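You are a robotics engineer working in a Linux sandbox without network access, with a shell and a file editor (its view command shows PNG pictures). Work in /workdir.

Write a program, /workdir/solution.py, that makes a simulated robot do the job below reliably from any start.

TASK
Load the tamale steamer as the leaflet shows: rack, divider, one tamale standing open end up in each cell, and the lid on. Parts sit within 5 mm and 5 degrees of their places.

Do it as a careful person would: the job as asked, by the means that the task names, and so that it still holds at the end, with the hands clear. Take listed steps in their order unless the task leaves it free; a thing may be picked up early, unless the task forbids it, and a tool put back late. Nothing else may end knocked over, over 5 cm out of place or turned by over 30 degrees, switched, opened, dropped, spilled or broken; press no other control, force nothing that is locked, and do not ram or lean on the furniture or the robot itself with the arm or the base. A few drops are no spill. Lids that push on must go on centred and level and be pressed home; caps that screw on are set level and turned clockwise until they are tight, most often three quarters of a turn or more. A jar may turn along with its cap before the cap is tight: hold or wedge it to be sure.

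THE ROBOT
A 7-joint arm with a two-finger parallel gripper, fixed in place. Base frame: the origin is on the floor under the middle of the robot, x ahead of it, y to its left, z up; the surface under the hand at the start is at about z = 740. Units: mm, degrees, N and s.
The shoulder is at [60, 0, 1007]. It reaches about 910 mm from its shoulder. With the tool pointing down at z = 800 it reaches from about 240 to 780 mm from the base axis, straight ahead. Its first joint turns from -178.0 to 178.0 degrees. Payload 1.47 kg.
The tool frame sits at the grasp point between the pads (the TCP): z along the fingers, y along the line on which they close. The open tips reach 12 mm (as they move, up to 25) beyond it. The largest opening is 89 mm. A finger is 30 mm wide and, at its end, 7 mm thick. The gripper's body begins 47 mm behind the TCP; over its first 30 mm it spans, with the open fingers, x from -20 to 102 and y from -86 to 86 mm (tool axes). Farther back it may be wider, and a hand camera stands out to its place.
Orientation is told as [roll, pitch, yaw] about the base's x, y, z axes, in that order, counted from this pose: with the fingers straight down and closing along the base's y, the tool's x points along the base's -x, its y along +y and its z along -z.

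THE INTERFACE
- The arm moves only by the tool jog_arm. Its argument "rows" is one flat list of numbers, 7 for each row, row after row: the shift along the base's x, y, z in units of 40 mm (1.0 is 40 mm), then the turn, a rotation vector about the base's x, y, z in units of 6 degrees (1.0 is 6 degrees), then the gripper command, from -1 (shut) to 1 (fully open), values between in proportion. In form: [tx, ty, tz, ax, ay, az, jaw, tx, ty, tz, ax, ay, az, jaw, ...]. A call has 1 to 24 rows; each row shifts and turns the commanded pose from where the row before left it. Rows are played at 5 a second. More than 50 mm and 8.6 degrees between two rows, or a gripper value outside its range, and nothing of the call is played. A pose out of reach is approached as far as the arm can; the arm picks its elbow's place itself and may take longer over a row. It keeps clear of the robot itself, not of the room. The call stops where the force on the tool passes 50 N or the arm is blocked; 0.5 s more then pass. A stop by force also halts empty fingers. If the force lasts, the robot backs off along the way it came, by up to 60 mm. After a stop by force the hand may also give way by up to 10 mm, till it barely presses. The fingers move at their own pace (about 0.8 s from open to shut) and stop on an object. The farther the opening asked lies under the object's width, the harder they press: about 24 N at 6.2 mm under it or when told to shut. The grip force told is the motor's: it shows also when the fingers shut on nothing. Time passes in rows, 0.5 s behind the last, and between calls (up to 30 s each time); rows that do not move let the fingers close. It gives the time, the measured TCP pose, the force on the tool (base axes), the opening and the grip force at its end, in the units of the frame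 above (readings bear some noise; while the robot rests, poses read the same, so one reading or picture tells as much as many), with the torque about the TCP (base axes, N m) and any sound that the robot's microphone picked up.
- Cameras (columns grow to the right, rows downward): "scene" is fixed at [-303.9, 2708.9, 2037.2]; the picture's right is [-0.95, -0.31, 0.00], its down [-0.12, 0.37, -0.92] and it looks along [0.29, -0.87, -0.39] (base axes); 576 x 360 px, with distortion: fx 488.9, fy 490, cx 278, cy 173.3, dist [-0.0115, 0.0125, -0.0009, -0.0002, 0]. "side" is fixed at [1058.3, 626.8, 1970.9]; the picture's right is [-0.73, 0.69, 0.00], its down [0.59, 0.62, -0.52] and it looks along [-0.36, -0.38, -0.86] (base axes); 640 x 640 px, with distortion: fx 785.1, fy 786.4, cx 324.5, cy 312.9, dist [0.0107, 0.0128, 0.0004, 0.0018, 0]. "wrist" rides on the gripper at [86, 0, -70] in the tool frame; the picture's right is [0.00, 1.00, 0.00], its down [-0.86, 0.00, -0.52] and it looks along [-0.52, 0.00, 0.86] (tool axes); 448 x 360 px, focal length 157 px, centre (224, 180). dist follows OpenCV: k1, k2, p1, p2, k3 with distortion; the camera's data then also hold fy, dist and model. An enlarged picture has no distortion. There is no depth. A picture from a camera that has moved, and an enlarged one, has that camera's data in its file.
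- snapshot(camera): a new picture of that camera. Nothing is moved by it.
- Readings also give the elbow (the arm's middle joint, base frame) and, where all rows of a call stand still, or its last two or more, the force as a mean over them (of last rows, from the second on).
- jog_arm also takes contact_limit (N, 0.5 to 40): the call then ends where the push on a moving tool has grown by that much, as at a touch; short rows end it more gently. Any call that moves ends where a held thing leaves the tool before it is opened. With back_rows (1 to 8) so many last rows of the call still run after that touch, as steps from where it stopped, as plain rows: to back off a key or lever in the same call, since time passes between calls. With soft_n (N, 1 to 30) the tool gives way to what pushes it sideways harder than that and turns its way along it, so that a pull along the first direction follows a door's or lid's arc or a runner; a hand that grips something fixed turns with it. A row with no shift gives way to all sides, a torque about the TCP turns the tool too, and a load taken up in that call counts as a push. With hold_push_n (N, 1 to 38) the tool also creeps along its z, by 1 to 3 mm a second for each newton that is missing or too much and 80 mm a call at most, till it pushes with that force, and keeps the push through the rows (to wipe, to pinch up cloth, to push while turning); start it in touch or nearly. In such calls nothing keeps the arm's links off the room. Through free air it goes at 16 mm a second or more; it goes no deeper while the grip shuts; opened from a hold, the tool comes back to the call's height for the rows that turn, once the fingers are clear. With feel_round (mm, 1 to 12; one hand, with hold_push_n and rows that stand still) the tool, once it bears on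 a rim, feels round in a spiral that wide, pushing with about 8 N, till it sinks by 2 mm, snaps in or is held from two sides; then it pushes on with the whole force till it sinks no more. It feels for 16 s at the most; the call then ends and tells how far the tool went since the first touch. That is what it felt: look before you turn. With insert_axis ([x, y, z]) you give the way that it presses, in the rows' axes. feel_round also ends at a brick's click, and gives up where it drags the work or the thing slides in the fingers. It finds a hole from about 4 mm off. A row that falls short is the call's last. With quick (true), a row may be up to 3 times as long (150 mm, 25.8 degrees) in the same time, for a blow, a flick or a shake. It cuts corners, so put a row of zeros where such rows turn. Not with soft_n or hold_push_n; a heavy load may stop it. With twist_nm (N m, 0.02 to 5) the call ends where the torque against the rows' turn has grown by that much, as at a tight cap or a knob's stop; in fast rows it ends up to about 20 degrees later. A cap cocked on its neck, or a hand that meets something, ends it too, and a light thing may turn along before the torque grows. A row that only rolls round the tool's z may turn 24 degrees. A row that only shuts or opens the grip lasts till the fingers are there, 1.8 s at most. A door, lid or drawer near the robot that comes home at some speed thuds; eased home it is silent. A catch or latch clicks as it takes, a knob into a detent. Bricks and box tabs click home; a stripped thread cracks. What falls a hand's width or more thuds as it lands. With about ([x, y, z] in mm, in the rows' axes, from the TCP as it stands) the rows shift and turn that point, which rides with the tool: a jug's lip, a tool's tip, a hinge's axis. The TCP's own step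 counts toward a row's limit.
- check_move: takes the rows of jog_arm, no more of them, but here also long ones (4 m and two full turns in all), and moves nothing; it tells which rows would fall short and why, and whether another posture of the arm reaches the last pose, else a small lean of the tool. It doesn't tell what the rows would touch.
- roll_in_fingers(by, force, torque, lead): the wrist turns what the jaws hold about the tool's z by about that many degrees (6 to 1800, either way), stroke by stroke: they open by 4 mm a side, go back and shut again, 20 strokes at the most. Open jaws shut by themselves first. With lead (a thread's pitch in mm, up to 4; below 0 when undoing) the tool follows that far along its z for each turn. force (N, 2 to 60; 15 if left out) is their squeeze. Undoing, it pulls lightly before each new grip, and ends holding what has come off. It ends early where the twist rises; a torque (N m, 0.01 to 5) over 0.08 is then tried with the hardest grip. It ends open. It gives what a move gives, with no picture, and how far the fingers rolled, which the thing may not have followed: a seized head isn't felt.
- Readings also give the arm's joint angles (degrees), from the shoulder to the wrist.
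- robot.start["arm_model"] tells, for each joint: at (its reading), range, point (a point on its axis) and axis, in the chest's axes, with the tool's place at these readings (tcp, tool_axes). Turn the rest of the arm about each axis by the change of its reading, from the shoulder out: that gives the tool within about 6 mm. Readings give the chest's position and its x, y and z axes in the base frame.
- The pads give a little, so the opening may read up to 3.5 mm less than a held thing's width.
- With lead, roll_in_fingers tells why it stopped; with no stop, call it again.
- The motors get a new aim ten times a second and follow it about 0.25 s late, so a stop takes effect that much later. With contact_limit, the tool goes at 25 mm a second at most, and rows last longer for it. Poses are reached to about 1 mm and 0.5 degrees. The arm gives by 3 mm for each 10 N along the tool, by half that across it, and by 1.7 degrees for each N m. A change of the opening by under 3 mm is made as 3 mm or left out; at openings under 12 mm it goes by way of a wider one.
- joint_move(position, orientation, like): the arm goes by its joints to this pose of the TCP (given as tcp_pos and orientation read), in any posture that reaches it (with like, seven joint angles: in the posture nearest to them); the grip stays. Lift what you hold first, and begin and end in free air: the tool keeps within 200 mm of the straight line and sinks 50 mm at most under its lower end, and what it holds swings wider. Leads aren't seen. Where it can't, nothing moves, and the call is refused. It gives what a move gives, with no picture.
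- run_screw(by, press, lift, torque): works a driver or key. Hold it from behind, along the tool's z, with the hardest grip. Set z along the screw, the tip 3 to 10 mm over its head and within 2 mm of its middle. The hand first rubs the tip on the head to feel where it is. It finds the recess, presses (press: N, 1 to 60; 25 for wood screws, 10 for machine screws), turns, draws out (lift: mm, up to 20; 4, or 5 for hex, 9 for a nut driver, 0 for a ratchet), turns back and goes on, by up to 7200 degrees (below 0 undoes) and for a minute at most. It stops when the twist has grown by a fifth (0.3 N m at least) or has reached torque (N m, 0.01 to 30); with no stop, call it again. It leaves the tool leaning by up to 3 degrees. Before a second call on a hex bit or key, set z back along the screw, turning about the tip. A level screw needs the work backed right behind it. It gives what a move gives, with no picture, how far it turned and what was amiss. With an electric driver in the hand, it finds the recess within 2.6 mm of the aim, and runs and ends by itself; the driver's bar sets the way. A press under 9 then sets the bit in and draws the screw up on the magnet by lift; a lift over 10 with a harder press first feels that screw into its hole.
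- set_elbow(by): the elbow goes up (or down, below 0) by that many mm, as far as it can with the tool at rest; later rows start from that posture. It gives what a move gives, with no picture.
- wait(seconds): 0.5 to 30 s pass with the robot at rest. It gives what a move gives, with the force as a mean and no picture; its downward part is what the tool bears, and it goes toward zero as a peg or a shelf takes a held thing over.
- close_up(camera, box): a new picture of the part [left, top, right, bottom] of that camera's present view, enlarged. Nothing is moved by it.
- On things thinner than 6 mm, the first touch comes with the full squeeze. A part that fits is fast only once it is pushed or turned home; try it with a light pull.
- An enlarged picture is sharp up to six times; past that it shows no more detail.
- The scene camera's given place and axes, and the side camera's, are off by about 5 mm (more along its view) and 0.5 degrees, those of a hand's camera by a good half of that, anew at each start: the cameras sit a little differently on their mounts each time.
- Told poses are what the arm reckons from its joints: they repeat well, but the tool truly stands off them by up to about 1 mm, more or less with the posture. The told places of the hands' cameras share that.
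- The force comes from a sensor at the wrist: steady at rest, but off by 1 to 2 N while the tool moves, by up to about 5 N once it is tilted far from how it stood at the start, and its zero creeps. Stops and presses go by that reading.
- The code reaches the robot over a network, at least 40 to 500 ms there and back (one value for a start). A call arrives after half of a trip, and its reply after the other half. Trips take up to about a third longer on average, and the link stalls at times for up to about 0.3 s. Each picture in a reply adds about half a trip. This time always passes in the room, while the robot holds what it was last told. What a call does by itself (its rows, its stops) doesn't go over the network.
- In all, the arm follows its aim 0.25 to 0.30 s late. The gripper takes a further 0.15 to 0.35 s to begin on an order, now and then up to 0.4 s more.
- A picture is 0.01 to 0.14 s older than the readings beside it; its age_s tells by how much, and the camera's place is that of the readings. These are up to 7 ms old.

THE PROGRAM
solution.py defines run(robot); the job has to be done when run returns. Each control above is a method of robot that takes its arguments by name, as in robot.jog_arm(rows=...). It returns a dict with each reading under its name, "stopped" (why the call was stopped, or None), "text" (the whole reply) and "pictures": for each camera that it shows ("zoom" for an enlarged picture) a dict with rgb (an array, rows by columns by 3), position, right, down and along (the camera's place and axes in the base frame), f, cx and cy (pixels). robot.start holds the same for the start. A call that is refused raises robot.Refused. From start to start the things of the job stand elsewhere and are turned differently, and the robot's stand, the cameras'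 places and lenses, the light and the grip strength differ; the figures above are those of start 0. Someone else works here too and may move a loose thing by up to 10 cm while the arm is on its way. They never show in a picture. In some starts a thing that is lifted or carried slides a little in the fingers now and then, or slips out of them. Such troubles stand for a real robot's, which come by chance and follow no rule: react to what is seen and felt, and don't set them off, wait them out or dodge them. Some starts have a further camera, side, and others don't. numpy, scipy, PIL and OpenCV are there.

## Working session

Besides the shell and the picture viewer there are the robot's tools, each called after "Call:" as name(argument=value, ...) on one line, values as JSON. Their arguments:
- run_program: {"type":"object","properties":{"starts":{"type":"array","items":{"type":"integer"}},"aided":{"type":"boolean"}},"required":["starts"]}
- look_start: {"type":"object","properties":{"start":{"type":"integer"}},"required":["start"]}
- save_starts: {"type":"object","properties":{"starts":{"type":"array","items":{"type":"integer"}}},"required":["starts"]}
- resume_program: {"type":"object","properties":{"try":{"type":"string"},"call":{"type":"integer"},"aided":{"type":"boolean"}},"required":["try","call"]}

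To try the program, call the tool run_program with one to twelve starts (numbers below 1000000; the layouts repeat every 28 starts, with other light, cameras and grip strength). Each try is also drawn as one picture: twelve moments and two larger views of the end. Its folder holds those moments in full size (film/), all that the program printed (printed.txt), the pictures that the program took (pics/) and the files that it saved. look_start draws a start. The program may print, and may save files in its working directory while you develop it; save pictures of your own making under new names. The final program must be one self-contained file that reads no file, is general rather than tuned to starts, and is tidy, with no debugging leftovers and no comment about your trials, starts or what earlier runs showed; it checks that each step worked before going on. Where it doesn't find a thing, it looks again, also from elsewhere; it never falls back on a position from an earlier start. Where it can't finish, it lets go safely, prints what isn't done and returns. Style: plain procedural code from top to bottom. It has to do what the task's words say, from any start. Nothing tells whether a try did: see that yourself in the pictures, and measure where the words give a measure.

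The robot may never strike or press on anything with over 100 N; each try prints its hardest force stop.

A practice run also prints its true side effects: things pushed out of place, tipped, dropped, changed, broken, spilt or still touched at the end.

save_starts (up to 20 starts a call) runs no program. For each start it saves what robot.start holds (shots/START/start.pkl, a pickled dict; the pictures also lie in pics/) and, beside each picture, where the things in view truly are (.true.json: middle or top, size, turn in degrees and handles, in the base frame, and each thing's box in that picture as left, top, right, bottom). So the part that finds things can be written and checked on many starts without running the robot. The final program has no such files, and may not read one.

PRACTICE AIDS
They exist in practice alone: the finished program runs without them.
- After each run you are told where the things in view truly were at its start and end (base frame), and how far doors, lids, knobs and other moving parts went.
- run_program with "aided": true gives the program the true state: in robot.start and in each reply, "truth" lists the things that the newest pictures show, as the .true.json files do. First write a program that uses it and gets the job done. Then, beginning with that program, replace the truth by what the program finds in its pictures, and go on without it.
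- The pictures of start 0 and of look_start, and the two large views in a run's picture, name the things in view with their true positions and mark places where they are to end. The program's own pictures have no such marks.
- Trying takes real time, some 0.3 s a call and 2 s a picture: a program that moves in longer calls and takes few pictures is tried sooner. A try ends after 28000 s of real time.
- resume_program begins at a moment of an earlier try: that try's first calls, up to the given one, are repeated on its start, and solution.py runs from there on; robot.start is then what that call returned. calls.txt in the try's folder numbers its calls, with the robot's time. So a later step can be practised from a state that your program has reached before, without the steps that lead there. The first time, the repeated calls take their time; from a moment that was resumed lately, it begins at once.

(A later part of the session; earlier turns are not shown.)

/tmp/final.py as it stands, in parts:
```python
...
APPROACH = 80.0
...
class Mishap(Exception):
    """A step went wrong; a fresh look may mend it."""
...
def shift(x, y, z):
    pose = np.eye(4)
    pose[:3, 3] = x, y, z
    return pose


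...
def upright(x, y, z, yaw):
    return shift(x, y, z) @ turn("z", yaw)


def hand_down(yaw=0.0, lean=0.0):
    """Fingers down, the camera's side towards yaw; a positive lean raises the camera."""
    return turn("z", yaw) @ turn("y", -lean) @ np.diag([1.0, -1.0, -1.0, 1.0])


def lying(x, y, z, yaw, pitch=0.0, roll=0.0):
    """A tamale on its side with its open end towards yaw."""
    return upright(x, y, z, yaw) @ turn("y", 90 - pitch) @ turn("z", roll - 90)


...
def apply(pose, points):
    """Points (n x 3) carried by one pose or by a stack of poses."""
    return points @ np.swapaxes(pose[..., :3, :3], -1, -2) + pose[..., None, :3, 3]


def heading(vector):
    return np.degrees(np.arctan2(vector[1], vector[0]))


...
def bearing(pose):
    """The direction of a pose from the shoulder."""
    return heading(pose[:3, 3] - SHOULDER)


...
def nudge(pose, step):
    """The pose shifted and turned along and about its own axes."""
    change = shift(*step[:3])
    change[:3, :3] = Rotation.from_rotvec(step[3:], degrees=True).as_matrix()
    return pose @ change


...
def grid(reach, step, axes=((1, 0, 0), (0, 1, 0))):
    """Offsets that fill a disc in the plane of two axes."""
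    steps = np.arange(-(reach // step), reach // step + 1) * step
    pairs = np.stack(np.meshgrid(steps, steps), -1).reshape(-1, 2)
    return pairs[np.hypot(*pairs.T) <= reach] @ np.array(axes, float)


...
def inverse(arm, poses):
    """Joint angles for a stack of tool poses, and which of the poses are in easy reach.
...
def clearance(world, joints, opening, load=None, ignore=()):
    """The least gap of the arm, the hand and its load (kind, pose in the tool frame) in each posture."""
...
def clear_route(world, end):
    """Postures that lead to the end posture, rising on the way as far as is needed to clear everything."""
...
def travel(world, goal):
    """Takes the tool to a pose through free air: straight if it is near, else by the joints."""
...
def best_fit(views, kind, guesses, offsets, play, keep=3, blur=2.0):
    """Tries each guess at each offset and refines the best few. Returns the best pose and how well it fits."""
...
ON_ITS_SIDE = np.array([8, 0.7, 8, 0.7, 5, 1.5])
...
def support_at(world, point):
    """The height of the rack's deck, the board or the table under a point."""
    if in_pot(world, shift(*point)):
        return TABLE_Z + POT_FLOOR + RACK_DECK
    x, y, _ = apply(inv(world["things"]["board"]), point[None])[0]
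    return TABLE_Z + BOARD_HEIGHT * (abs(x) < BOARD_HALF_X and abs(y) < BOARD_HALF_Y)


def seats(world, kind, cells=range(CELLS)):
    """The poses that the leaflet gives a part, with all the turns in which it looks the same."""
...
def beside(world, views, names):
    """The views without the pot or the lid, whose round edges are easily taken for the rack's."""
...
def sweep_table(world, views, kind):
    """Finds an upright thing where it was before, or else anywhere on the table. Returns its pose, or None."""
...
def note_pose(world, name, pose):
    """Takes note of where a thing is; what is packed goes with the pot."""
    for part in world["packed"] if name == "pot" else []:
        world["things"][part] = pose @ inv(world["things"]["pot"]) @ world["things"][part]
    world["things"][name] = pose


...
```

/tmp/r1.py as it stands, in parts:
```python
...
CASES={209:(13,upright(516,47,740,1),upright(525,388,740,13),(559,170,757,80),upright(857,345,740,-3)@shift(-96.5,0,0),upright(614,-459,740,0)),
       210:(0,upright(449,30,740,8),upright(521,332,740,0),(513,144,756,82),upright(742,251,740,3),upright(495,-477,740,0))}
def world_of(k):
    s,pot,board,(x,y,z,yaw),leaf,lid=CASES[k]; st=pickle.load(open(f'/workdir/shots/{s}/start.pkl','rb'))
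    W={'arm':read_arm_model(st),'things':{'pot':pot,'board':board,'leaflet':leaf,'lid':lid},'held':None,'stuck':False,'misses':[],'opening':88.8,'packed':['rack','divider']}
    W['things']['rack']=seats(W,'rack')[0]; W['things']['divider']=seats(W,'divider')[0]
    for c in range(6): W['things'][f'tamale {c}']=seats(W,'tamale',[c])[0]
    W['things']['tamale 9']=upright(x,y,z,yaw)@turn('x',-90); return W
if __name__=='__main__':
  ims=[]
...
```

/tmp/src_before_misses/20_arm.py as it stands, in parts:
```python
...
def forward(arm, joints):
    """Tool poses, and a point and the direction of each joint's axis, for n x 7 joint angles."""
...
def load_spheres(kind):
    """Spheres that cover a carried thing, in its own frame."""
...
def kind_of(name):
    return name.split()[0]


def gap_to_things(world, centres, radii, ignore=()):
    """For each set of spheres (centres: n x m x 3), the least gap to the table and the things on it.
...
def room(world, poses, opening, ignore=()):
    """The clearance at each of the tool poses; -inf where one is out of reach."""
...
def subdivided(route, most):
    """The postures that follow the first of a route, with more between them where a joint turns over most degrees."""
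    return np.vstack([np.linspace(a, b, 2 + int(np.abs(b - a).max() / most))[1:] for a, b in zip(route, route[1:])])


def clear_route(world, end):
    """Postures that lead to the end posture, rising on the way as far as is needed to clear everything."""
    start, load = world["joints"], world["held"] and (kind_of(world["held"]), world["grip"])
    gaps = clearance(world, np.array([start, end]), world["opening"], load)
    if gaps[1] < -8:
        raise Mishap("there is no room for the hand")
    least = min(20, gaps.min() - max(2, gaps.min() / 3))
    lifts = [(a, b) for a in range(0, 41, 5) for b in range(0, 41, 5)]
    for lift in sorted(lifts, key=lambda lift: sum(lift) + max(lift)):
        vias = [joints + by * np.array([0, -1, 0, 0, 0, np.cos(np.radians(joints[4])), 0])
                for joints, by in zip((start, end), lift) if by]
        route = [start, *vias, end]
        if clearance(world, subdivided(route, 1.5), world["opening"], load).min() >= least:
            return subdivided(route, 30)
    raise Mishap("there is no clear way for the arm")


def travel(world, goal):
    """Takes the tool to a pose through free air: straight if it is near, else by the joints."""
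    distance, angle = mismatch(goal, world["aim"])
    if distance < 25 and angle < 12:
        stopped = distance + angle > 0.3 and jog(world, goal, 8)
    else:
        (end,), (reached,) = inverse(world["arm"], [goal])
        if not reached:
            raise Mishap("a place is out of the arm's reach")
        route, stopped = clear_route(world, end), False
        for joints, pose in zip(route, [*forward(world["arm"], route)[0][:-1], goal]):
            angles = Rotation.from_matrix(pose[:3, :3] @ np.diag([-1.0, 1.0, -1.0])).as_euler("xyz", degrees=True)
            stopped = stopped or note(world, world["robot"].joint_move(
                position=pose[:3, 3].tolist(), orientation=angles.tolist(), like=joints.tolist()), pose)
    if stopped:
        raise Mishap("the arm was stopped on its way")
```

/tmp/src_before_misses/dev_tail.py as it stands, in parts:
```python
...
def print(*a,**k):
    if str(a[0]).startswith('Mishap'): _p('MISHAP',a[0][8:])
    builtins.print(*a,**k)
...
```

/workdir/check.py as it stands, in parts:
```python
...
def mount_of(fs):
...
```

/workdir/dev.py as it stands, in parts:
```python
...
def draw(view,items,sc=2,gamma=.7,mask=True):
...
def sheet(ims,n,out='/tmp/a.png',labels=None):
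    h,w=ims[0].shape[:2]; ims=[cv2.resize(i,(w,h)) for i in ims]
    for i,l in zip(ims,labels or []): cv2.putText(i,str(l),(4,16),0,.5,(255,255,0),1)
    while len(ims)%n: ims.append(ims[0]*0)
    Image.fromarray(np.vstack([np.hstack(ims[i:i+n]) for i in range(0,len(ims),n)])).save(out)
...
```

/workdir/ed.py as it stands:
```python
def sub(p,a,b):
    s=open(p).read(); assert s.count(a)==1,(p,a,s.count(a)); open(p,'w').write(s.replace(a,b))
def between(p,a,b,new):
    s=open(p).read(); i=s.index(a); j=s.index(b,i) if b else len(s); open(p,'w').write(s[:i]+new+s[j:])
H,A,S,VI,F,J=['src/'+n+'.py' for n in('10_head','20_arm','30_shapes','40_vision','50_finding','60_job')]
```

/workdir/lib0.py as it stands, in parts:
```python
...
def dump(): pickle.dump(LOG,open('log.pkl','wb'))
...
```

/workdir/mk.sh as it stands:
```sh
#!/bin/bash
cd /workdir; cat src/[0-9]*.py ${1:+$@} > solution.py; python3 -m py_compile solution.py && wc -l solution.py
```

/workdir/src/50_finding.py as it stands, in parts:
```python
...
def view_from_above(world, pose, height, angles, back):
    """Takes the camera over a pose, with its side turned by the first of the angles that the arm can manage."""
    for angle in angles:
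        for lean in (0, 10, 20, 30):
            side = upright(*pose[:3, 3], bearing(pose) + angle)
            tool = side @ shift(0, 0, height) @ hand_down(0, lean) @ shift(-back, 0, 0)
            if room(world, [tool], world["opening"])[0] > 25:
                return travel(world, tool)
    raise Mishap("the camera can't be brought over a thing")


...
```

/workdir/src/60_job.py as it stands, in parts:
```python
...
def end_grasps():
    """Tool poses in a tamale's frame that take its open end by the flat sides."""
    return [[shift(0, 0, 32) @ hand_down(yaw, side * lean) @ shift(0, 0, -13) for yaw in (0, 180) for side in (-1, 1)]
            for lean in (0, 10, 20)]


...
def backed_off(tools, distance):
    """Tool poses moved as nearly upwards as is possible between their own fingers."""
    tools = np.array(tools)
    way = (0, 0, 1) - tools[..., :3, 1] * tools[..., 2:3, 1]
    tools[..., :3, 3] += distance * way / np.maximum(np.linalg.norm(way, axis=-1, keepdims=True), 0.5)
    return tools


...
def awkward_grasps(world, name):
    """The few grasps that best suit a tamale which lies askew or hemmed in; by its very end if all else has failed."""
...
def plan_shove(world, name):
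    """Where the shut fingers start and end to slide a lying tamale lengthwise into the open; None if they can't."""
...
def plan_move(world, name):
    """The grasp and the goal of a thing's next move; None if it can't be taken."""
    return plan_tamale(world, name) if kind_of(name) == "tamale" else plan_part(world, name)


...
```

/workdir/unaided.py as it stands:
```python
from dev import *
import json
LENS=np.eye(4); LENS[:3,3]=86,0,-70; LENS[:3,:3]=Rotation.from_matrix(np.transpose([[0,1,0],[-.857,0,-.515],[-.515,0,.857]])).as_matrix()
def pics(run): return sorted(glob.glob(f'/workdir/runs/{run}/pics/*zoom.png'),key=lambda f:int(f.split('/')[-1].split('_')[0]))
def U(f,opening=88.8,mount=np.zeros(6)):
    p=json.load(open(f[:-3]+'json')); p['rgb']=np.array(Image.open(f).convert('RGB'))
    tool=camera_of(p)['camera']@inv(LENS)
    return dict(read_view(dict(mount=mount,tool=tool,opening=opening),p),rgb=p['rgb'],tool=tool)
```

```bash
cd /workdir; export OMP_NUM_THREADS=1 OPENBLAS_NUM_THREADS=1; cat > /tmp/r3.py <<'E'
import sys; sys.path.insert(0,'/workdir'); sys.path.insert(0,'/tmp')
from r1 import *
out={}; ims=[]
for k in CASES:
    W=world_of(k); fs=pics(f'039_start{k}'); m=mount_of(fs); W.update(mount=m,places={'x':1},seen=20)
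    for n,sel in enumerate((fs[-6:],fs[-12:-6])):
        views=[U(f,mount=m) for f in sel]; print([np.round(v['tool'][:3,3]) for v in views])
        W['things'].pop('tamale 9',None)
        for kind in ('leaflet','board','pot','lid'):
            p=sweep_table(W,views[:4] if kind=='leaflet' else views[1:4],kind); print(kind,None if p is None else (np.round(p[:3,3]),round(heading(p[:,0]))))
            if p is not None: note_pose(W,kind,p)
        for c in range(6): W['things'][f'tamale {c}']=seats(W,'tamale',[c])[0]
        x,y,z,yaw=CASES[k][3]
        ov=beside(W,views[1:4],['pot'])
        p,q=best_fit(ov,'tamale',[lying(x,y,756.5,a) for a in range(0,360,12)],grid(20,4),ON_ITS_SIDE,blur=1.5)
        W['things']['tamale 9']=p; print('tamale',np.round(p[:3,3]),round(heading(p[:,2])),round(q,2))
        W['joints']=inverse(W['arm'],[views[-1]['tool']])[0][0]
        out[k,n]=pickle.loads(pickle.dumps(W)); ims.append(draw(views[2],[('tamale',p)],1,mask=False))
        c=plan_move(W,'tamale 9')
        if not c: print('no plan',bool(plan_shove(W,'tamale 9'))); continue
        a=p@c[0]@shift(0,0,-APPROACH); end=inverse(W['arm'],[a])[0][0]
        try: r=len(clear_route(W,end))
        except Mishap as e: r=e
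        print(np.round(a[:3,3]),np.round(a[:3,2],2),np.round(W['joints']),np.round(end),clearance(W,end[None],88.8),r)
pickle.dump(out,open('/tmp/w209.pkl','wb')); sheet(ims,2)
E
time python3 /tmp/r3.py
```

```text
[array([ 501.,  236., 1189.]), array([ 557.,  -44., 1190.]), array([ 425., -342., 1190.]), array([ 498.,   95., 1013.]), array([ 509.,   -1., 1013.]), array([581.,  50., 952.])]
leaflet (array([765., 351., 740.]), -3)
board (array([528., 389., 740.]), 12)
pot (array([516.,  46., 740.]), 1)
lid (array([ 614., -463.,  739.]), 0)
tamale [570. 169. 756.] 157 0.28
[630. 180. 848.] [-0.29 -0.24 -0.93] [  5.  11.   0. 106.   0.  63.  -1.] [20. 53.  0. 56. -7. 92. 46.] [26.76] 3
[array([ 362.,  293., 1190.]), array([ 472.,   81., 1190.]), array([ 433., -190., 1190.]), array([ 498.,   95., 1013.]), array([ 509.,   -1., 1013.]), array([ 545.,  122., 1190.])]
leaflet (array([766., 351., 740.]), -4)
board (array([528., 388., 740.]), 12)
pot (array([516.,  46., 740.]), 1)
lid (array([ 614., -461.,  741.]), 0)
tamale [561. 169. 757.] -10 0.38
[630. 173. 848.] [-0.37 -0.1  -0.93] [ 14. -23.   0. 120.  -1.  43.   0.] [17. 55.  0. 53.  1. 95. 29.] [22.63] 3
[array([ 545.,  122., 1190.]), array([ 501.,  235., 1189.]), array([ 558.,  -42., 1190.]), array([ 424., -341., 1190.]), array([ 433.,   80., 1013.]), array([ 441.,  -17., 1013.])]
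leaflet (array([748., 253., 740.]), 3)
board (array([523., 336., 740.]), 0)
pot (array([450.,  32., 740.]), 8)
lid (array([ 496., -476.,  738.]), 0)
tamale [514. 147. 756.] 172 0.44
no plan True
[array([ 362.,  292., 1190.]), array([ 471.,   81., 1189.]), array([ 433., -189., 1190.]), array([ 433.,   79., 1014.]), array([ 441.,  -17., 1013.]), array([427.,  92., 952.])]
leaflet (array([749., 253., 740.]), 3)
board (array([524., 335., 740.]), 0)
pot (array([449.,  30., 740.]), 8)
lid (array([ 497., -477.,  739.]), 0)
tamale [516. 148. 757.] 171 0.4
no plan True
real	0m21.700s
user	0m21.142s
sys	0m0.142s
```

```bash
cd /workdir; export OMP_NUM_THREADS=1 OPENBLAS_NUM_THREADS=1; ls runs/039_start210/pics | sort -n | tail -4; tail -120 runs/039_start210/calls.txt | awk '{printf "%s:%s:%s  ", $1,$2,substr($4,1,3)}' | fold -w 200
```

```text
1442_zoom.json
1442_zoom.png
1449_zoom.json
1449_zoom.png
1259:2236.0:joi  1260:2237.6:joi  1261:2239.3:joi  1262:2240.9:joi  1263:2241.3:clo  1264:2247.3:jog  1265:2248.8:jog  1266:2250.4:joi  1267:2252.1:joi  1268:2253.7:joi  1269:2254.1:clo  1270:2255.8:j
oi  1271:2257.2:joi  1272:2257.5:clo  1273:2260.0:joi  1274:2261.4:joi  1275:2261.8:clo  1276:2263.5:joi  1277:2265.8:joi  1278:2266.2:clo  1279:2269.6:joi  1280:2271.4:joi  1281:2273.1:joi  1282:2273
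.4:clo  1283:2275.3:joi  1284:2277.0:joi  1285:2278.6:joi  1286:2280.3:joi  1287:2281.9:joi  1288:2283.6:joi  1289:2283.9:clo  1290:2288.1:joi  1291:2289.7:joi  1292:2290.1:clo  1293:2295.6:jog  1294:
2297.5:jog  1295:2300.0:jog  1296:2301.4:joi  1297:2302.8:joi  1298:2303.2:clo  1299:2304.9:joi  1300:2306.4:joi  1301:2306.8:clo  1302:2309.5:joi  1303:2309.8:clo  1304:2311.5:joi  1305:2313.2:joi  1
306:2313.5:clo  1307:2317.3:joi  1308:2319.0:joi  1309:2320.6:joi  1310:2320.9:clo  1311:2322.8:joi  1312:2325.2:joi  1313:2326.9:joi  1314:2328.6:joi  1315:2330.2:joi  1316:2331.8:joi  1317:2332.2:cl
o  1318:2338.2:jog  1319:2339.7:jog  1320:2341.5:joi  1321:2343.2:joi  1322:2344.8:joi  1323:2345.2:clo  1324:2346.8:joi  1325:2348.3:joi  1326:2348.6:clo  1327:2351.1:joi  1328:2352.5:joi  1329:2352.
9:clo  1330:2354.6:joi  1331:2356.2:joi  1332:2356.6:clo  1333:2360.0:joi  1334:2361.6:joi  1335:2363.3:joi  1336:2363.6:clo  1337:2365.5:joi  1338:2367.1:joi  1339:2368.8:joi  1340:2370.4:joi  1341:2
372.1:joi  1342:2373.7:joi  1343:2374.1:clo  1344:2378.0:joi  1345:2379.6:joi  1346:2381.2:joi  1347:2382.9:joi  1348:2384.6:joi  1349:2386.2:joi  1350:2386.5:clo  1351:2392.2:jog  1352:2395.1:jog  13
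53:2397.8:jog  1354:2399.4:joi  1355:2401.1:joi  1356:2402.7:joi  1357:2403.1:clo  1358:2405.0:joi  1359:2406.4:joi  1360:2406.8:clo  1361:2409.5:joi  1362:2409.9:clo  1363:2411.7:joi  1364:2414.0:joi
  1365:2414.4:clo  1366:2417.6:joi  1367:2419.3:joi  1368:2421.0:joi  1369:2421.3:clo  1370:2423.2:joi  1371:2424.8:joi  1372:2426.5:joi  1373:2428.1:joi  1374:2429.8:joi  1375:2431.5:joi  1376:2431.8
:clo  1377:2437.9:jog  1378:2439.4:jog  
```

View /tmp/a.png

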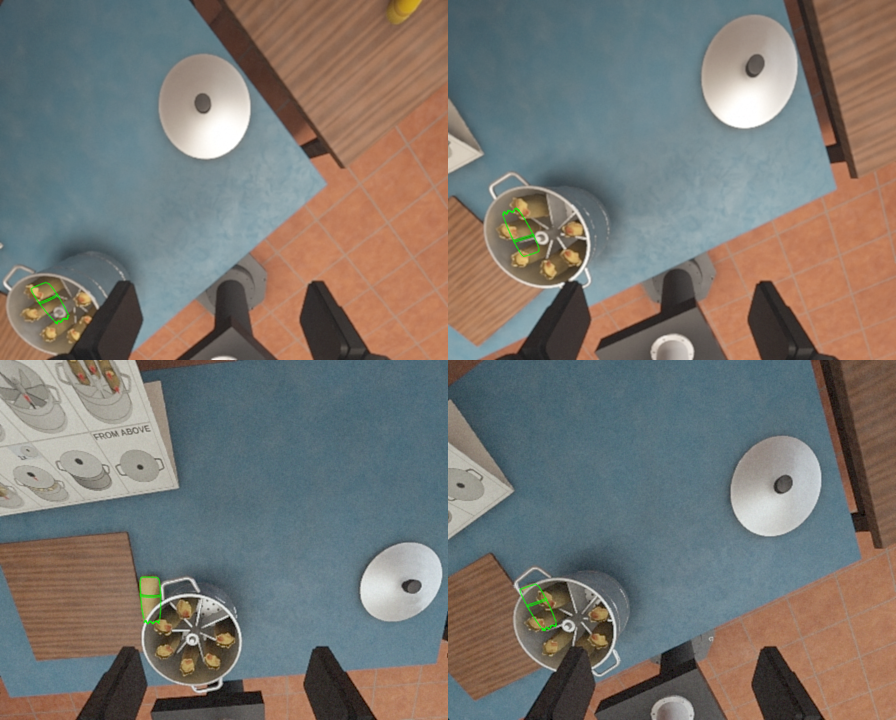

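```bash
cd /workdir; export OMP_NUM_THREADS=1 OPENBLAS_NUM_THREADS=1; cp src/20_arm.py /tmp/20_arm_v2.py; cat > /tmp/e.py <<'E'
exec(open('/workdir/ed.py').read())
s=open(A).read()
a=s.index('def clear_route'); b=s.index('def travel')
s=s[:a]+'''def ways_up(world, joints):
    """Ways to rise from a posture, as (cost, postures): by the shoulder, or first straight up or back and then so."""
    tool = forward(world["arm"], joints[None])[0][0]
    lift = np.array([0, -1, 0, 0, 0, np.cos(np.radians(joints[4])), 0])
    ways = [(by, [joints + by * lift] if by else []) for by in range(0, 41, 5)]
    for direction, count in product((np.array([0, 0, 1.0]), -tool[:3, 2]), (1, 2, 3)):
        postures, reached = inverse(world["arm"], [shift(*50 * (k + 1) * direction) @ tool for k in range(count)])
        if reached.all():
            ways += [(40 + 10 * count + by, [*postures, postures[-1] + by * lift]) for by in (5, 20, 35)]
    return ways


def clear_route(world, end):
    """Postures that lead to the end posture, rising on the way as far as is needed to clear everything."""
    start, load = world["joints"], world["held"] and (kind_of(world["held"]), world["grip"])
    gaps = clearance(world, np.array([start, end]), world["opening"], load)
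    if gaps[1] < -8:
        raise Mishap("there is no room for the hand")

    def gap_along(*postures):
        return clearance(world, subdivided(postures, 1.5), world["opening"], load).min()

    for least in (min(20, gaps.min() - max(2, gaps.min() / 3)), min(6, gaps.min() - 4)):
        rises, descents = ([(cost, way) for cost, way in ways_up(world, joints) if gap_along(joints, joints, *way) >= least]
                           for joints in (start, end))
        for (_, rise), (_, descent) in sorted(product(rises, descents), key=lambda pair: pair[0][0] + pair[1][0] + max(pair[0][0], pair[1][0])):
            route = [start, *rise, *descent[::-1], end]
            if gap_along(*route) >= least:
                return subdivided(route, 30)
    raise Mishap("there is no clear way for the arm")


'''+s[b:]
open(A,'w').write(s)
E
python3 /tmp/e.py
cat > /tmp/r4.py <<'E'
import sys; sys.path.insert(0,'/workdir'); sys.path.insert(0,'/tmp')
from r1 import *
import time, collections
from multiprocessing import Pool
src=open('/tmp/20_arm_v2.py').read(); exec(src[src.index('def clear_route'):src.index('def travel')].replace('clear_route','old_route'))
WS=pickle.load(open('/tmp/w209.pkl','rb'))
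def starts(W):
    pot=W['things']['pot']; out=[]
    for side in (1,):
        out.append(upright(*pot[:2,3],898,bearing(pot)+75*side)@shift(0,0,115)@hand_down(0,0)@shift(-50,0,0))
    for c in (0,2,4): out.append(W['things'][f'tamale {c}']@end_grasps()[0][2*(c%4==0)]@shift(0,0,-APPROACH))
    j,ok=inverse(W['arm'],out); return j[ok]
def one(i):
    rng=np.random.default_rng(i); W=pickle.loads(pickle.dumps(WS[(209,210)[i%2],1])); pot=W['things']['pot']
    if i>=16:
        for _ in range(500):
            a=rng.uniform(0,180); r=rng.uniform(112,175); P=pot[:3,3]+(r*np.cos(np.radians(a)),r*np.sin(np.radians(a)),0)
            p=lying(P[0],P[1],support_at(W,P)+16.5,rng.uniform(0,360)); sp=load_spheres('tamale')
            if gap_to_things(W,apply(p,sp[:,:3]),sp[:,3],['tamale 9'])>-.5: break
    else: p=nudge(W['things']['tamale 9'],[rng.normal()*3,0,rng.normal()*4,0,rng.normal()*5+180*(i//2%2),0])
    W['things']['tamale 9']=p
    goals=[]
    for stuck in (False,True):
        W['stuck']=stuck
        if c:=plan_move(W,'tamale 9'): goals.append(('move',p@c[0]@shift(0,0,-APPROACH),88.8)); break
        if s:=plan_shove(W,'tamale 9'): goals.append(('shove',backed_off(s[0],100),0)); break
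    spot=shift(*p[:2,3],788)
    for side in (-1,0,1):
        for ang,lean in product((75*side,45*side,15*side),(0,10,20,30)):
            t=upright(*spot[:3,3],bearing(spot)+ang)@shift(0,0,190)@hand_down(0,lean)@shift(-20,0,0)
            if room(W,[t],88.8)[0]>25: goals.append(('look',t,88.8)); break
        else: goals.append(('nolook',None,0))
    res=[]
    if goals[0][0] not in('move','shove'): res.append(('noplan',0,0,0))
    for what,g,o in goals:
        if g is None: res.append((what,0,0,0)); continue
        W['opening']=o; end=inverse(W['arm'],[g])[0][0]
        for j in starts(W):
            W['joints']=j; r=[]
            for f in (old_route,clear_route):
                t=time.process_time()
                try: r.append(f(W,end))
                except Mishap: r.append(None)
                t=time.process_time()-t
            same=r[0] is None or r[1] is not None and r[0].shape==r[1].shape and np.allclose(r[0],r[1])
            res.append((what,r[0] is not None,r[1] is not None,same))
            if r[0] is None: print(i,what,'gaps',np.round(clearance(W,np.array([j,end]),o)),None if r[1] is None else (len(r[1]),round(clearance(W,subdivided([j,*r[1]],1.5),o).min(),1)),f'{t:.1f}s',flush=True) if j is not None and i%5==0 else 0
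    return res
if __name__=='__main__':
    C=collections.Counter()
    with Pool(3) as p:
        for r in p.imap(one,range(int(sys.argv[1]))): C.update(r)
    for k in sorted(C): print(k,C[k])
E
time timeout 560 python3 /tmp/r4.py 70
```

```text
5 shove gaps [95. 15.] (4, np.float64(14.8)) 0.3s
5 shove gaps [33. 15.] (4, np.float64(14.8)) 0.3s
5 shove gaps [33. 15.] (4, np.float64(14.8)) 0.3s
15 shove gaps [95. 17.] (4, np.float64(17.1)) 0.3s
15 shove gaps [33. 17.] (4, np.float64(17.1)) 0.3s
15 shove gaps [33. 17.] (4, np.float64(17.1)) 0.3s
20 move gaps [104.  18.] (5, np.float64(15.8)) 0.3s
20 move gaps [42. 18.] (5, np.float64(15.8)) 0.3s
20 move gaps [42. 18.] (5, np.float64(15.8)) 0.3s
45 move gaps [104.  28.] (4, np.float64(23.2)) 0.3s
45 move gaps [42. 28.] (4, np.float64(19.4)) 0.3s
45 move gaps [42. 28.] (5, np.float64(19.1)) 0.3s
('look', True, True, True) 588
('move', False, True, True) 47
('move', True, True, True) 133
('nolook', 0, 0, 0) 14
('noplan', 0, 0, 0) 4
('shove', False, True, True) 9
('shove', True, True, True) 9
real	3m16.110s
user	6m25.834s
sys	0m1.715s
```

```bash
cd /workdir; export OMP_NUM_THREADS=1 OPENBLAS_NUM_THREADS=1; cat > /tmp/r5.py <<'E'
import sys; sys.path.insert(0,'/workdir'); sys.path.insert(0,'/tmp')
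from r1 import *
from multiprocessing import Pool
WS=pickle.load(open('/tmp/w209.pkl','rb'))
def make(i):
    rng=np.random.default_rng(i); W=pickle.loads(pickle.dumps(WS[(209,210)[i%2],1])); pot=W['things']['pot']
    for _ in range(500):
        a=rng.uniform(0,180); r=rng.uniform(112,175); P=pot[:3,3]+(r*np.cos(np.radians(a)),r*np.sin(np.radians(a)),0)
        p=lying(P[0],P[1],support_at(W,P)+16.5,rng.uniform(0,360)); sp=load_spheres('tamale')
        if gap_to_things(W,apply(p,sp[:,:3]),sp[:,3],['tamale 9'])>-.5: break
    W['things']['tamale 9']=p; return W,a,r
def one(i):
    W,a,r=make(i); p=W['things']['tamale 9']
    for stuck in (False,True):
        W['stuck']=stuck
        if plan_move(W,'tamale 9'): return i,'move'
        if plan_shove(W,'tamale 9'): return i,'shove'
    return i,'none',round(a),round(r),np.round(p[:3,3]),round(heading(p[:,2])),len(awkward_grasps(W,'tamale 9'))
if __name__=='__main__':
    with Pool(3) as p: R=list(p.imap(one,range(16,130)))
    import collections; print(collections.Counter(r[1] for r in R))
    for r in R:
        if r[1]=='none': print(r)
E
time timeout 560 python3 /tmp/r5.py
```

```text
Counter({'move': 108, 'none': 4, 'shove': 2})
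(25, 'none', 178, 162, array([288.,  34., 756.]), 44, 0)
(29, 'none', 177, 166, array([283.,  39., 756.]), -133, 0)
(41, 'none', 172, 160, array([291.,  53., 756.]), 45, 0)
(69, 'none', 173, 157, array([293.,  49., 756.]), 4, 0)
real	2m5.441s
user	4m3.313s
sys	0m3.066s
```

```bash
cd /workdir; export OMP_NUM_THREADS=1 OPENBLAS_NUM_THREADS=1; cat > /tmp/e.py <<'E'
exec(open('/workdir/ed.py').read())
s=open(A).read()
a=s.index('def ways_up'); b=s.index('def travel')
s=s[:a]+'''def ways_up(world, joints):
    """Ways to rise from a posture, as (cost, postures): the shoulder lifts, at once or after a straight stretch."""
    tool = forward(world["arm"], joints[None])[0][0]
    lift = np.array([0, -1, 0, 0, 0, np.cos(np.radians(joints[4])), 0])
    ways = [(by, [joints + by * lift] if by else []) for by in range(0, 41, 5)]
    for direction, count in product((np.array([0, 0, 1.0]), -tool[:3, 2]), (1, 2, 3)):
        postures, reached = inverse(world["arm"], [shift(*50 * (k + 1) * direction) @ tool for k in range(count)])
        if reached.all():
            ways += [(40 + 10 * count + by, [*postures, postures[-1] + by * lift]) for by in (5, 20, 35)]
    return ways


def clear_route(world, end):
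    """Postures that lead to the end posture, rising on the way as far as is needed to clear everything."""
    start, load = world["joints"], world["held"] and (kind_of(world["held"]), world["grip"])
    gaps = clearance(world, np.array([start, end]), world["opening"], load)
    if gaps[1] < -8:
        raise Mishap("there is no room for the hand")
    options = [(up + down + max(up, down), [start, *rise, *descent[::-1], end])
               for (up, rise), (down, descent) in product(ways_up(world, start), ways_up(world, end))]
    for least in (min(20, gaps.min() - max(2, gaps.min() / 3)), min(6, gaps.min() - 4)):
        for _, route in sorted(options, key=lambda option: option[0]):
            if clearance(world, subdivided(route, 1.5), world["opening"], load).min() >= least:
                return subdivided(route, 30)
    raise Mishap("there is no clear way for the arm")


'''+s[b:]
open(A,'w').write(s)
sub(F,'''    for angle in angles:
        for lean in (0, 10, 20, 30):
            side = upright(*pose[:3, 3], bearing(pose) + angle)
            tool = side @ shift(0, 0, height) @ hand_down(0, lean) @ shift(-back, 0, 0)
            if room(world, [tool], world["opening"])[0] > 25:
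                return travel(world, tool)
''','''    for higher, angle, lean in product((0, 40, 80), angles, (0, 10, 20, 30)):
        side = upright(*pose[:3, 3], bearing(pose) + angle)
        tool = side @ shift(0, 0, height + higher) @ hand_down(0, lean) @ shift(-back, 0, 0)
        if room(world, [tool], world["opening"])[0] > 25:
            return travel(world, tool)
''')
E
python3 /tmp/e.py
sed -i 's/for ang,lean in product((75\*side,45\*side,15\*side),(0,10,20,30)):/for hh,ang,lean in product((0,40,80),(75*side,45*side,15*side),(0,10,20,30)):/; s/shift(0,0,190)@hand_down(0,lean)/shift(0,0,190+hh)@hand_down(0,lean)/' /tmp/r4.py
time timeout 560 python3 /tmp/r4.py 50
```

```text
5 shove gaps [95. 15.] (4, np.float64(14.8)) 0.5s
5 shove gaps [33. 15.] (4, np.float64(14.8)) 0.5s
5 shove gaps [33. 15.] (4, np.float64(14.8)) 0.4s
15 shove gaps [95. 17.] (4, np.float64(17.1)) 0.5s
15 shove gaps [33. 17.] (4, np.float64(17.1)) 0.5s
15 shove gaps [33. 17.] (4, np.float64(17.1)) 0.4s
20 move gaps [104.  18.] (5, np.float64(15.8)) 0.6s
20 move gaps [42. 18.] (5, np.float64(15.8)) 0.5s
20 move gaps [42. 18.] (5, np.float64(15.8)) 0.5s
45 move gaps [104.  28.] (4, np.float64(23.2)) 0.4s
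45 move gaps [42. 28.] (4, np.float64(19.4)) 0.5s
45 move gaps [42. 28.] (5, np.float64(19.1)) 0.5s
('look', True, True, True) 423
('move', False, True, True) 38
('move', True, True, True) 85
('nolook', 0, 0, 0) 9
('noplan', 0, 0, 0) 3
('shove', False, True, True) 9
('shove', True, True, True) 9
real	2m7.756s
user	4m9.203s
sys	0m1.415s
```

```bash
cd /workdir; ./mk.sh; awk 'length>120' solution.py; wc -l solution.py; python3 -m pyflakes solution.py 2>&1 | head; python3 -c "import ast;ast.parse(open('solution.py').read())"; cp solution.py /tmp/final_v3.py; diff /tmp/final_v2.py solution.py | wc -l
```

```text
1634 solution.py
1634 solution.py
python3.13: No module named pyflakes
42
```

Call:
run_program(starts=[209,210,220,221,222,223,224,225,226,227,228,229])

```text
start 209: the program ran to its end; ended at 1117 s after 680 calls; force stops 0; side effects: none; picture: runs/040_start209/film.png
truly, at the start (base frame, mm): steamer pot middle [516.0, 47.0, 819.0], turned 1.0 degrees; steamer rack middle [435.0, -202.0, 814.0], turned -88.0 degrees; steamer divider middle [647.0, -167.0, 796.0], turned -99.0 degrees; husk tamale middle [426.0, 485.0, 768.0], turned -77.0 degrees; husk tamale middle [444.0, 409.0, 768.0], turned -77.0 degrees; husk tamale middle [461.0, 333.0, 768.0], turned -77.0 degrees; husk tamale middle [478.0, 257.0, 768.0], turned -77.0 degrees; husk tamale middle [579.0, 480.0, 768.0], turned -77.0 degrees; husk tamale middle [597.0, 404.0, 768.0], turned -77.0 degrees; husk tamale middle [614.0, 328.0, 768.0], turned -77.0 degrees; steamer lid middle [614.0, -459.0, 766.0], turned -57.0 degrees
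truly, at the end (base frame, mm): steamer pot middle [516.0, 47.0, 819.0], turned 1.0 degrees; steamer lid middle [516.0, 48.0, 916.0], turned -22.0 degrees
Mishap: the tamale slipped out of the fingers.
Mishap: the arm was stopped on its way.
Mishap: the tamale slipped out of the fingers.
The steamer is loaded.

start 210: the program ran to its end; ended at 1307 s after 701 calls; force stops 0; side effects: none; picture: runs/040_start210/film.png
truly, at the start (base frame, mm): steamer pot middle [449.0, 30.0, 819.0], turned 8.0 degrees; steamer rack middle [392.0, -200.0, 814.0], turned -88.0 degrees; steamer divider middle [596.0, -223.0, 796.0], turned -91.0 degrees; husk tamale middle [446.0, 449.0, 768.0], turned -90.0 degrees; husk tamale middle [446.0, 371.0, 768.0], turned -90.0 degrees; husk tamale middle [446.0, 293.0, 768.0], turned -90.0 degrees; husk tamale middle [446.0, 215.0, 768.0], turned -90.0 degrees; husk tamale middle [594.0, 410.0, 768.0], turned -90.0 degrees; husk tamale middle [594.0, 332.0, 768.0], turned -90.0 degrees; husk tamale middle [594.0, 254.0, 768.0], turned -90.0 degrees; steamer lid middle [495.0, -477.0, 766.0], turned 120.0 degrees
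truly, at the end (base frame, mm): steamer pot middle [448.0, 29.0, 819.0], turned 8.0 degrees; steamer lid middle [449.0, 29.0, 916.0], turned 176.0 degrees
Mishap: the rack slipped out of the fingers.
Mishap: the rack slipped out of the fingers.
Mishap: the tamale slipped out of the fingers.
Mishap: the tamale slipped out of the fingers.
Mishap: the tamale slipped out of the fingers.
The steamer is loaded.

start 220: the program ran to its end; ended at 1136 s after 697 calls; force stops 0; side effects: none; picture: runs/040_start220/film.png
truly, at the start (base frame, mm): steamer pot middle [468.0, 110.0, 819.0], turned 0.0 degrees; steamer rack middle [412.0, -121.0, 814.0], turned -86.0 degrees; steamer divider middle [718.0, -34.0, 796.0], turned -85.0 degrees; husk tamale middle [439.0, 531.0, 768.0], turned -94.0 degrees; husk tamale middle [434.0, 454.0, 768.0], turned -94.0 degrees; husk tamale middle [428.0, 376.0, 768.0], turned -94.0 degrees; husk tamale middle [423.0, 298.0, 768.0], turned -94.0 degrees; husk tamale middle [584.0, 482.0, 768.0], turned -94.0 degrees; husk tamale middle [579.0, 404.0, 768.0], turned -94.0 degrees; husk tamale middle [573.0, 326.0, 768.0], turned -94.0 degrees; steamer lid middle [437.0, -414.0, 766.0], turned 28.0 degrees
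truly, at the end (base frame, mm): steamer pot middle [468.0, 110.0, 819.0], turned 0.0 degrees; steamer lid middle [468.0, 109.0, 916.0], turned 93.0 degrees
Mishap: the fingers touched something on their way to the tamale.
Mishap: the tamale slipped out of the fingers.
Mishap: the tamale is not where it should be.
The steamer is loaded.

start 221: the program ran to its end; ended at 1204 s after 736 calls; force stops 0; side effects: none; picture: runs/040_start221/film.png
truly, at the start (base frame, mm): steamer pot middle [435.0, 50.0, 819.0], turned 0.0 degrees; steamer rack middle [417.0, -172.0, 814.0], turned -91.0 degrees; steamer divider middle [705.0, -49.0, 796.0], turned -54.0 degrees; husk tamale middle [354.0, 442.0, 768.0], turned -88.0 degrees; husk tamale middle [357.0, 364.0, 768.0], turned -88.0 degrees; husk tamale middle [360.0, 286.0, 768.0], turned -88.0 degrees; husk tamale middle [363.0, 208.0, 768.0], turned -88.0 degrees; husk tamale middle [504.0, 409.0, 768.0], turned -88.0 degrees; husk tamale middle [507.0, 331.0, 768.0], turned -88.0 degrees; husk tamale middle [510.0, 253.0, 768.0], turned -88.0 degrees; steamer lid middle [499.0, -401.0, 766.0], turned -180.0 degrees; tamale board middle [434.0, 328.0, 746.0], turned -88.0 degrees
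truly, at the end (base frame, mm): steamer pot middle [434.0, 49.0, 819.0], turned 0.0 degrees; steamer lid middle [434.0, 49.0, 916.0], turned -117.0 degrees; tamale board middle [434.0, 328.0, 746.0], turned -88.0 degrees
Mishap: the tamale slipped out of the fingers.
Mishap: the tamale slipped out of the fingers.
Mishap: the tamale slipped out of the fingers.
Mishap: the fingers touched something on their way to the tamale.
The steamer is loaded.

start 222: the program ran to its end; ended at 979 s after 551 calls; force stops 0; side effects: none; picture: runs/040_start222/film.png
truly, at the start (base frame, mm): steamer pot middle [499.0, -63.0, 819.0], turned -175.0 degrees; steamer rack middle [485.0, -280.0, 814.0], turned -90.0 degrees; steamer divider middle [770.0, -85.0, 796.0], turned -87.0 degrees; husk tamale middle [471.0, 227.0, 768.0], turned -97.0 degrees; husk tamale middle [462.0, 150.0, 768.0], turned -97.0 degrees; husk tamale middle [633.0, 325.0, 768.0], turned -97.0 degrees; husk tamale middle [623.0, 247.0, 768.0], turned -97.0 degrees; steamer lid middle [512.0, -528.0, 766.0], turned -41.0 degrees
truly, at the end (base frame, mm): steamer pot middle [499.0, -63.0, 819.0], turned -175.0 degrees; steamer lid middle [499.0, -62.0, 916.0], turned -4.0 degrees
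Mishap: the tamale slipped out of the fingers.
Mishap: the tamale slipped out of the fingers.
The steamer is loaded.

start 223: the program ran to its end; ended at 1016 s after 566 calls; force stops 0; side effects: none; picture: runs/040_start223/film.png
truly, at the start (base frame, mm): steamer pot middle [511.0, -51.0, 819.0], turned -171.0 degrees; steamer rack middle [500.0, -289.0, 814.0], turned -88.0 degrees; steamer divider middle [792.0, -225.0, 796.0], turned 5.0 degrees; husk tamale middle [504.0, 384.0, 768.0], turned -83.0 degrees; husk tamale middle [513.0, 307.0, 768.0], turned -83.0 degrees; husk tamale middle [523.0, 229.0, 768.0], turned -83.0 degrees; husk tamale middle [532.0, 152.0, 768.0], turned -83.0 degrees; husk tamale middle [655.0, 363.0, 768.0], turned -83.0 degrees; husk tamale middle [665.0, 286.0, 768.0], turned -83.0 degrees; husk tamale middle [674.0, 209.0, 768.0], turned -83.0 degrees; steamer lid middle [513.0, -531.0, 766.0], turned 98.0 degrees
truly, at the end (base frame, mm): steamer pot middle [511.0, -51.0, 819.0], turned -171.0 degrees; steamer lid middle [512.0, -52.0, 916.0], turned 134.0 degrees
Mishap: the tamale is not where it should be.
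The steamer is loaded.

start 224: the program ran to its end; ended at 737 s after 471 calls; force stops 0; side effects: none; picture: runs/040_start224/film.png
truly, at the start (base frame, mm): steamer pot middle [524.0, 69.0, 819.0], turned -2.0 degrees; steamer rack middle [436.0, -146.0, 814.0], turned -96.0 degrees; steamer divider middle [703.0, -171.0, 796.0], turned -70.0 degrees; husk tamale middle [414.0, 470.0, 768.0], turned -85.0 degrees; husk tamale middle [420.0, 392.0, 768.0], turned -85.0 degrees; husk tamale middle [427.0, 314.0, 768.0], turned -85.0 degrees; husk tamale middle [434.0, 237.0, 768.0], turned -85.0 degrees; husk tamale middle [564.0, 444.0, 768.0], turned -85.0 degrees; husk tamale middle [571.0, 366.0, 768.0], turned -85.0 degrees; husk tamale middle [578.0, 288.0, 768.0], turned -85.0 degrees; steamer lid middle [480.0, -446.0, 766.0], turned 140.0 degrees
truly, at the end (base frame, mm): steamer pot middle [524.0, 69.0, 819.0], turned -2.0 degrees; steamer lid middle [524.0, 71.0, 916.0], turned -164.0 degrees
The steamer is loaded.

start 225: the program ran to its end; ended at 977 s after 556 calls; force stops 0; side effects: none; picture: runs/040_start225/film.png
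truly, at the start (base frame, mm): steamer pot middle [580.0, 2.0, 819.0], turned -3.0 degrees; steamer rack middle [527.0, -213.0, 814.0], turned -91.0 degrees; steamer divider middle [758.0, -236.0, 796.0], turned -84.0 degrees; husk tamale middle [520.0, 416.0, 768.0], turned -94.0 degrees; husk tamale middle [514.0, 338.0, 768.0], turned -94.0 degrees; husk tamale middle [508.0, 261.0, 768.0], turned -94.0 degrees; husk tamale middle [502.0, 183.0, 768.0], turned -94.0 degrees; husk tamale middle [664.0, 366.0, 768.0], turned -94.0 degrees; husk tamale middle [659.0, 289.0, 768.0], turned -94.0 degrees; husk tamale middle [653.0, 211.0, 768.0], turned -94.0 degrees; steamer lid middle [509.0, -453.0, 766.0], turned -11.0 degrees
truly, at the end (base frame, mm): steamer pot middle [580.0, 2.0, 819.0], turned -3.0 degrees; steamer lid middle [580.0, 3.0, 916.0], turned 29.0 degrees
The steamer is loaded.

start 226: the program ran to its end; ended at 1126 s after 704 calls; force stops 0; side effects: none; picture: runs/040_start226/film.png
truly, at the start (base frame, mm): steamer pot middle [425.0, 7.0, 819.0], turned -1.0 degrees; steamer rack middle [365.0, -202.0, 814.0], turned -180.0 degrees; steamer divider middle [725.0, -187.0, 796.0], turned 77.0 degrees; husk tamale middle [357.0, 447.0, 768.0], turned -83.0 degrees; husk tamale middle [367.0, 370.0, 768.0], turned -83.0 degrees; husk tamale middle [377.0, 292.0, 768.0], turned -83.0 degrees; husk tamale middle [386.0, 215.0, 768.0], turned -83.0 degrees; husk tamale middle [509.0, 427.0, 768.0], turned -83.0 degrees; husk tamale middle [519.0, 349.0, 768.0], turned -83.0 degrees; husk tamale middle [528.0, 272.0, 768.0], turned -83.0 degrees; steamer lid middle [414.0, -483.0, 766.0], turned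 -42.0 degrees
truly, at the end (base frame, mm): steamer pot middle [425.0, 7.0, 819.0], turned -1.0 degrees; steamer lid middle [425.0, 7.0, 916.0], turned 13.0 degrees
Mishap: the tamale slipped out of the fingers.
Mishap: the tamale slipped out of the fingers.
Mishap: the tamale has moved.
Mishap: the tamale slipped out of the fingers.
The steamer is loaded.

start 227: the program ran to its end; ended at 1032 s after 631 calls; force stops 0; side effects: none; picture: runs/040_start227/film.png
truly, at the start (base frame, mm): steamer pot middle [612.0, 110.0, 819.0], turned -4.0 degrees; steamer rack middle [496.0, -119.0, 814.0], turned -169.0 degrees; steamer divider middle [754.0, -118.0, 796.0], turned 91.0 degrees; husk tamale middle [490.0, 543.0, 768.0], turned -89.0 degrees; husk tamale middle [492.0, 465.0, 768.0], turned -89.0 degrees; husk tamale middle [493.0, 387.0, 768.0], turned -89.0 degrees; husk tamale middle [495.0, 309.0, 768.0], turned -89.0 degrees; husk tamale middle [639.0, 506.0, 768.0], turned -89.0 degrees; husk tamale middle [641.0, 428.0, 768.0], turned -89.0 degrees; husk tamale middle [642.0, 350.0, 768.0], turned -89.0 degrees; steamer lid middle [581.0, -371.0, 766.0], turned -17.0 degrees; tamale board middle [568.0, 427.0, 746.0], turned -89.0 degrees
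truly, at the end (base frame, mm): steamer pot middle [612.0, 110.0, 819.0], turned -4.0 degrees; steamer lid middle [612.0, 111.0, 916.0], turned 34.0 degrees
The steamer is loaded.

start 228: the program ran to its end; ended at 921 s after 527 calls; force stops 0; side effects: none; picture: runs/040_start228/film.png
truly, at the start (base frame, mm): steamer pot middle [485.0, 129.0, 819.0], turned 5.0 degrees; steamer rack middle [437.0, -164.0, 814.0], turned 6.0 degrees; steamer divider middle [730.0, -115.0, 796.0], turned 157.0 degrees; husk tamale middle [438.0, 560.0, 768.0], turned -98.0 degrees; husk tamale middle [428.0, 483.0, 768.0], turned -98.0 degrees; husk tamale middle [418.0, 405.0, 768.0], turned -98.0 degrees; husk tamale middle [408.0, 328.0, 768.0], turned -98.0 degrees; husk tamale middle [580.0, 502.0, 768.0], turned -98.0 degrees; husk tamale middle [570.0, 425.0, 768.0], turned -98.0 degrees; husk tamale middle [560.0, 347.0, 768.0], turned -98.0 degrees; steamer lid middle [424.0, -421.0, 766.0], turned 103.0 degrees
truly, at the end (base frame, mm): steamer pot middle [485.0, 129.0, 819.0], turned 5.0 degrees; steamer lid middle [485.0, 129.0, 916.0], turned 170.0 degrees
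The steamer is loaded.

start 229: the program ran to its end; ended at 809 s after 479 calls; force stops 0; side effects: none; picture: runs/040_start229/film.png
truly, at the start (base frame, mm): steamer pot middle [492.0, 63.0, 819.0], turned -5.0 degrees; steamer rack middle [362.0, -199.0, 814.0], turned -88.0 degrees; steamer divider middle [673.0, -176.0, 796.0], turned -73.0 degrees; husk tamale middle [363.0, 482.0, 768.0], turned -84.0 degrees; husk tamale middle [371.0, 404.0, 768.0], turned -84.0 degrees; husk tamale middle [380.0, 327.0, 768.0], turned -84.0 degrees; husk tamale middle [388.0, 249.0, 768.0], turned -84.0 degrees; husk tamale middle [514.0, 459.0, 768.0], turned -84.0 degrees; husk tamale middle [523.0, 381.0, 768.0], turned -84.0 degrees; husk tamale middle [531.0, 304.0, 768.0], turned -84.0 degrees; steamer lid middle [607.0, -454.0, 766.0], turned 11.0 degrees; tamale board middle [450.0, 373.0, 746.0], turned -84.0 degrees
truly, at the end (base frame, mm): steamer pot middle [492.0, 63.0, 819.0], turned -5.0 degrees; steamer rack middle [492.0, 63.0, 818.0], turned -5.0 degrees; steamer divider middle [490.0, 67.0, 826.0], turned -57.0 degrees; husk tamale middle [438.0, 97.0, 827.0], turned 149.0 degrees; husk tamale middle [484.0, 128.0, 827.0], turned 98.0 degrees; husk tamale middle [535.0, 109.0, 827.0], turned 47.0 degrees; husk tamale middle [555.0, 58.0, 827.0], turned -6.0 degrees; husk tamale middle [524.0, 10.0, 827.0], turned -57.0 degrees; husk tamale middle [470.0, 2.0, 827.0], turned -109.0 degrees; husk tamale middle [431.0, 42.0, 827.0], turned -160.0 degrees; steamer lid middle [491.0, 64.0, 916.0], turned 54.0 degrees
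The steamer is loaded.
```

```bash
cd /workdir; export OMP_NUM_THREADS=1 OPENBLAS_NUM_THREADS=1; timeout 560 python3 check.py 040_start{209,210,220,221,222,223,224,225,226,227,228,229}
```

```text
start209 pic -9 mount [ 2.  3. -5.] pot [516.  47.] 1 | tamales worst 1.6 mm 5.4 deg, fit>=0.56 | divider 2.3 mm -0.6 deg
start210 pic -13 mount [-0.  0. -5.] pot [450.  31.] 8 | tamales worst 1.6 mm 5.3 deg, fit>=0.55 | divider 0.6 mm -0.2 deg
start220 pic -8 mount [ 1. -1. -5.] pot [468. 110.] -0 | tamales worst 1.9 mm 6.5 deg, fit>=0.50 | divider 2.5 mm -0.2 deg
start221 pic -7 mount [ 0.  1. -7.] pot [434.  49.] -0 | tamales worst 1.9 mm 2.4 deg, fit>=0.57 | divider 1.2 mm -0.5 deg
start222 pic -7 mount [ 2. -0. -3.] pot [499. -62.] 6 | tamales worst 2.1 mm 1.7 deg, fit>=0.55 | divider 1.2 mm -0.2 deg
start223 pic -8 mount [ 0.  1. -3.] pot [512. -51.] 9 | tamales worst 2.8 mm 5.3 deg, fit>=0.54 | divider 1.5 mm 0.5 deg
start224 pic -7 mount [ 1. -2. -3.] pot [525.  69.] -2 | tamales worst 2.7 mm 2.1 deg, fit>=0.50 | divider 1.9 mm 0.7 deg
start225 pic -7 mount [ 0.  3. -1.] pot [579.   2.] -2 | tamales worst 3.2 mm 2.5 deg, fit>=0.50 | divider 1.0 mm -1.1 deg
start226 pic -8 mount [ 3.  1. -2.] pot [424.   7.] -1 | tamales worst 1.2 mm 4.1 deg, fit>=0.55 | divider 1.3 mm 0.2 deg
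start227 pic -7 mount [4. 2. 2.] pot [611. 110.] -4 | tamales worst 2.3 mm 4.4 deg, fit>=0.55 | divider 1.0 mm -0.0 deg
start228 pic -8 mount [ 1.  2. -5.] pot [485. 127.] 5 | tamales worst 3.7 mm 1.4 deg, fit>=0.51 | divider 0.8 mm 0.2 deg
start229 pic -7 mount [ 3.  4. -5.] pot [490.  64.] -4 | tamales worst 2.6 mm 1.9 deg, fit>=0.53 | divider 1.3 mm -1.0 deg
```

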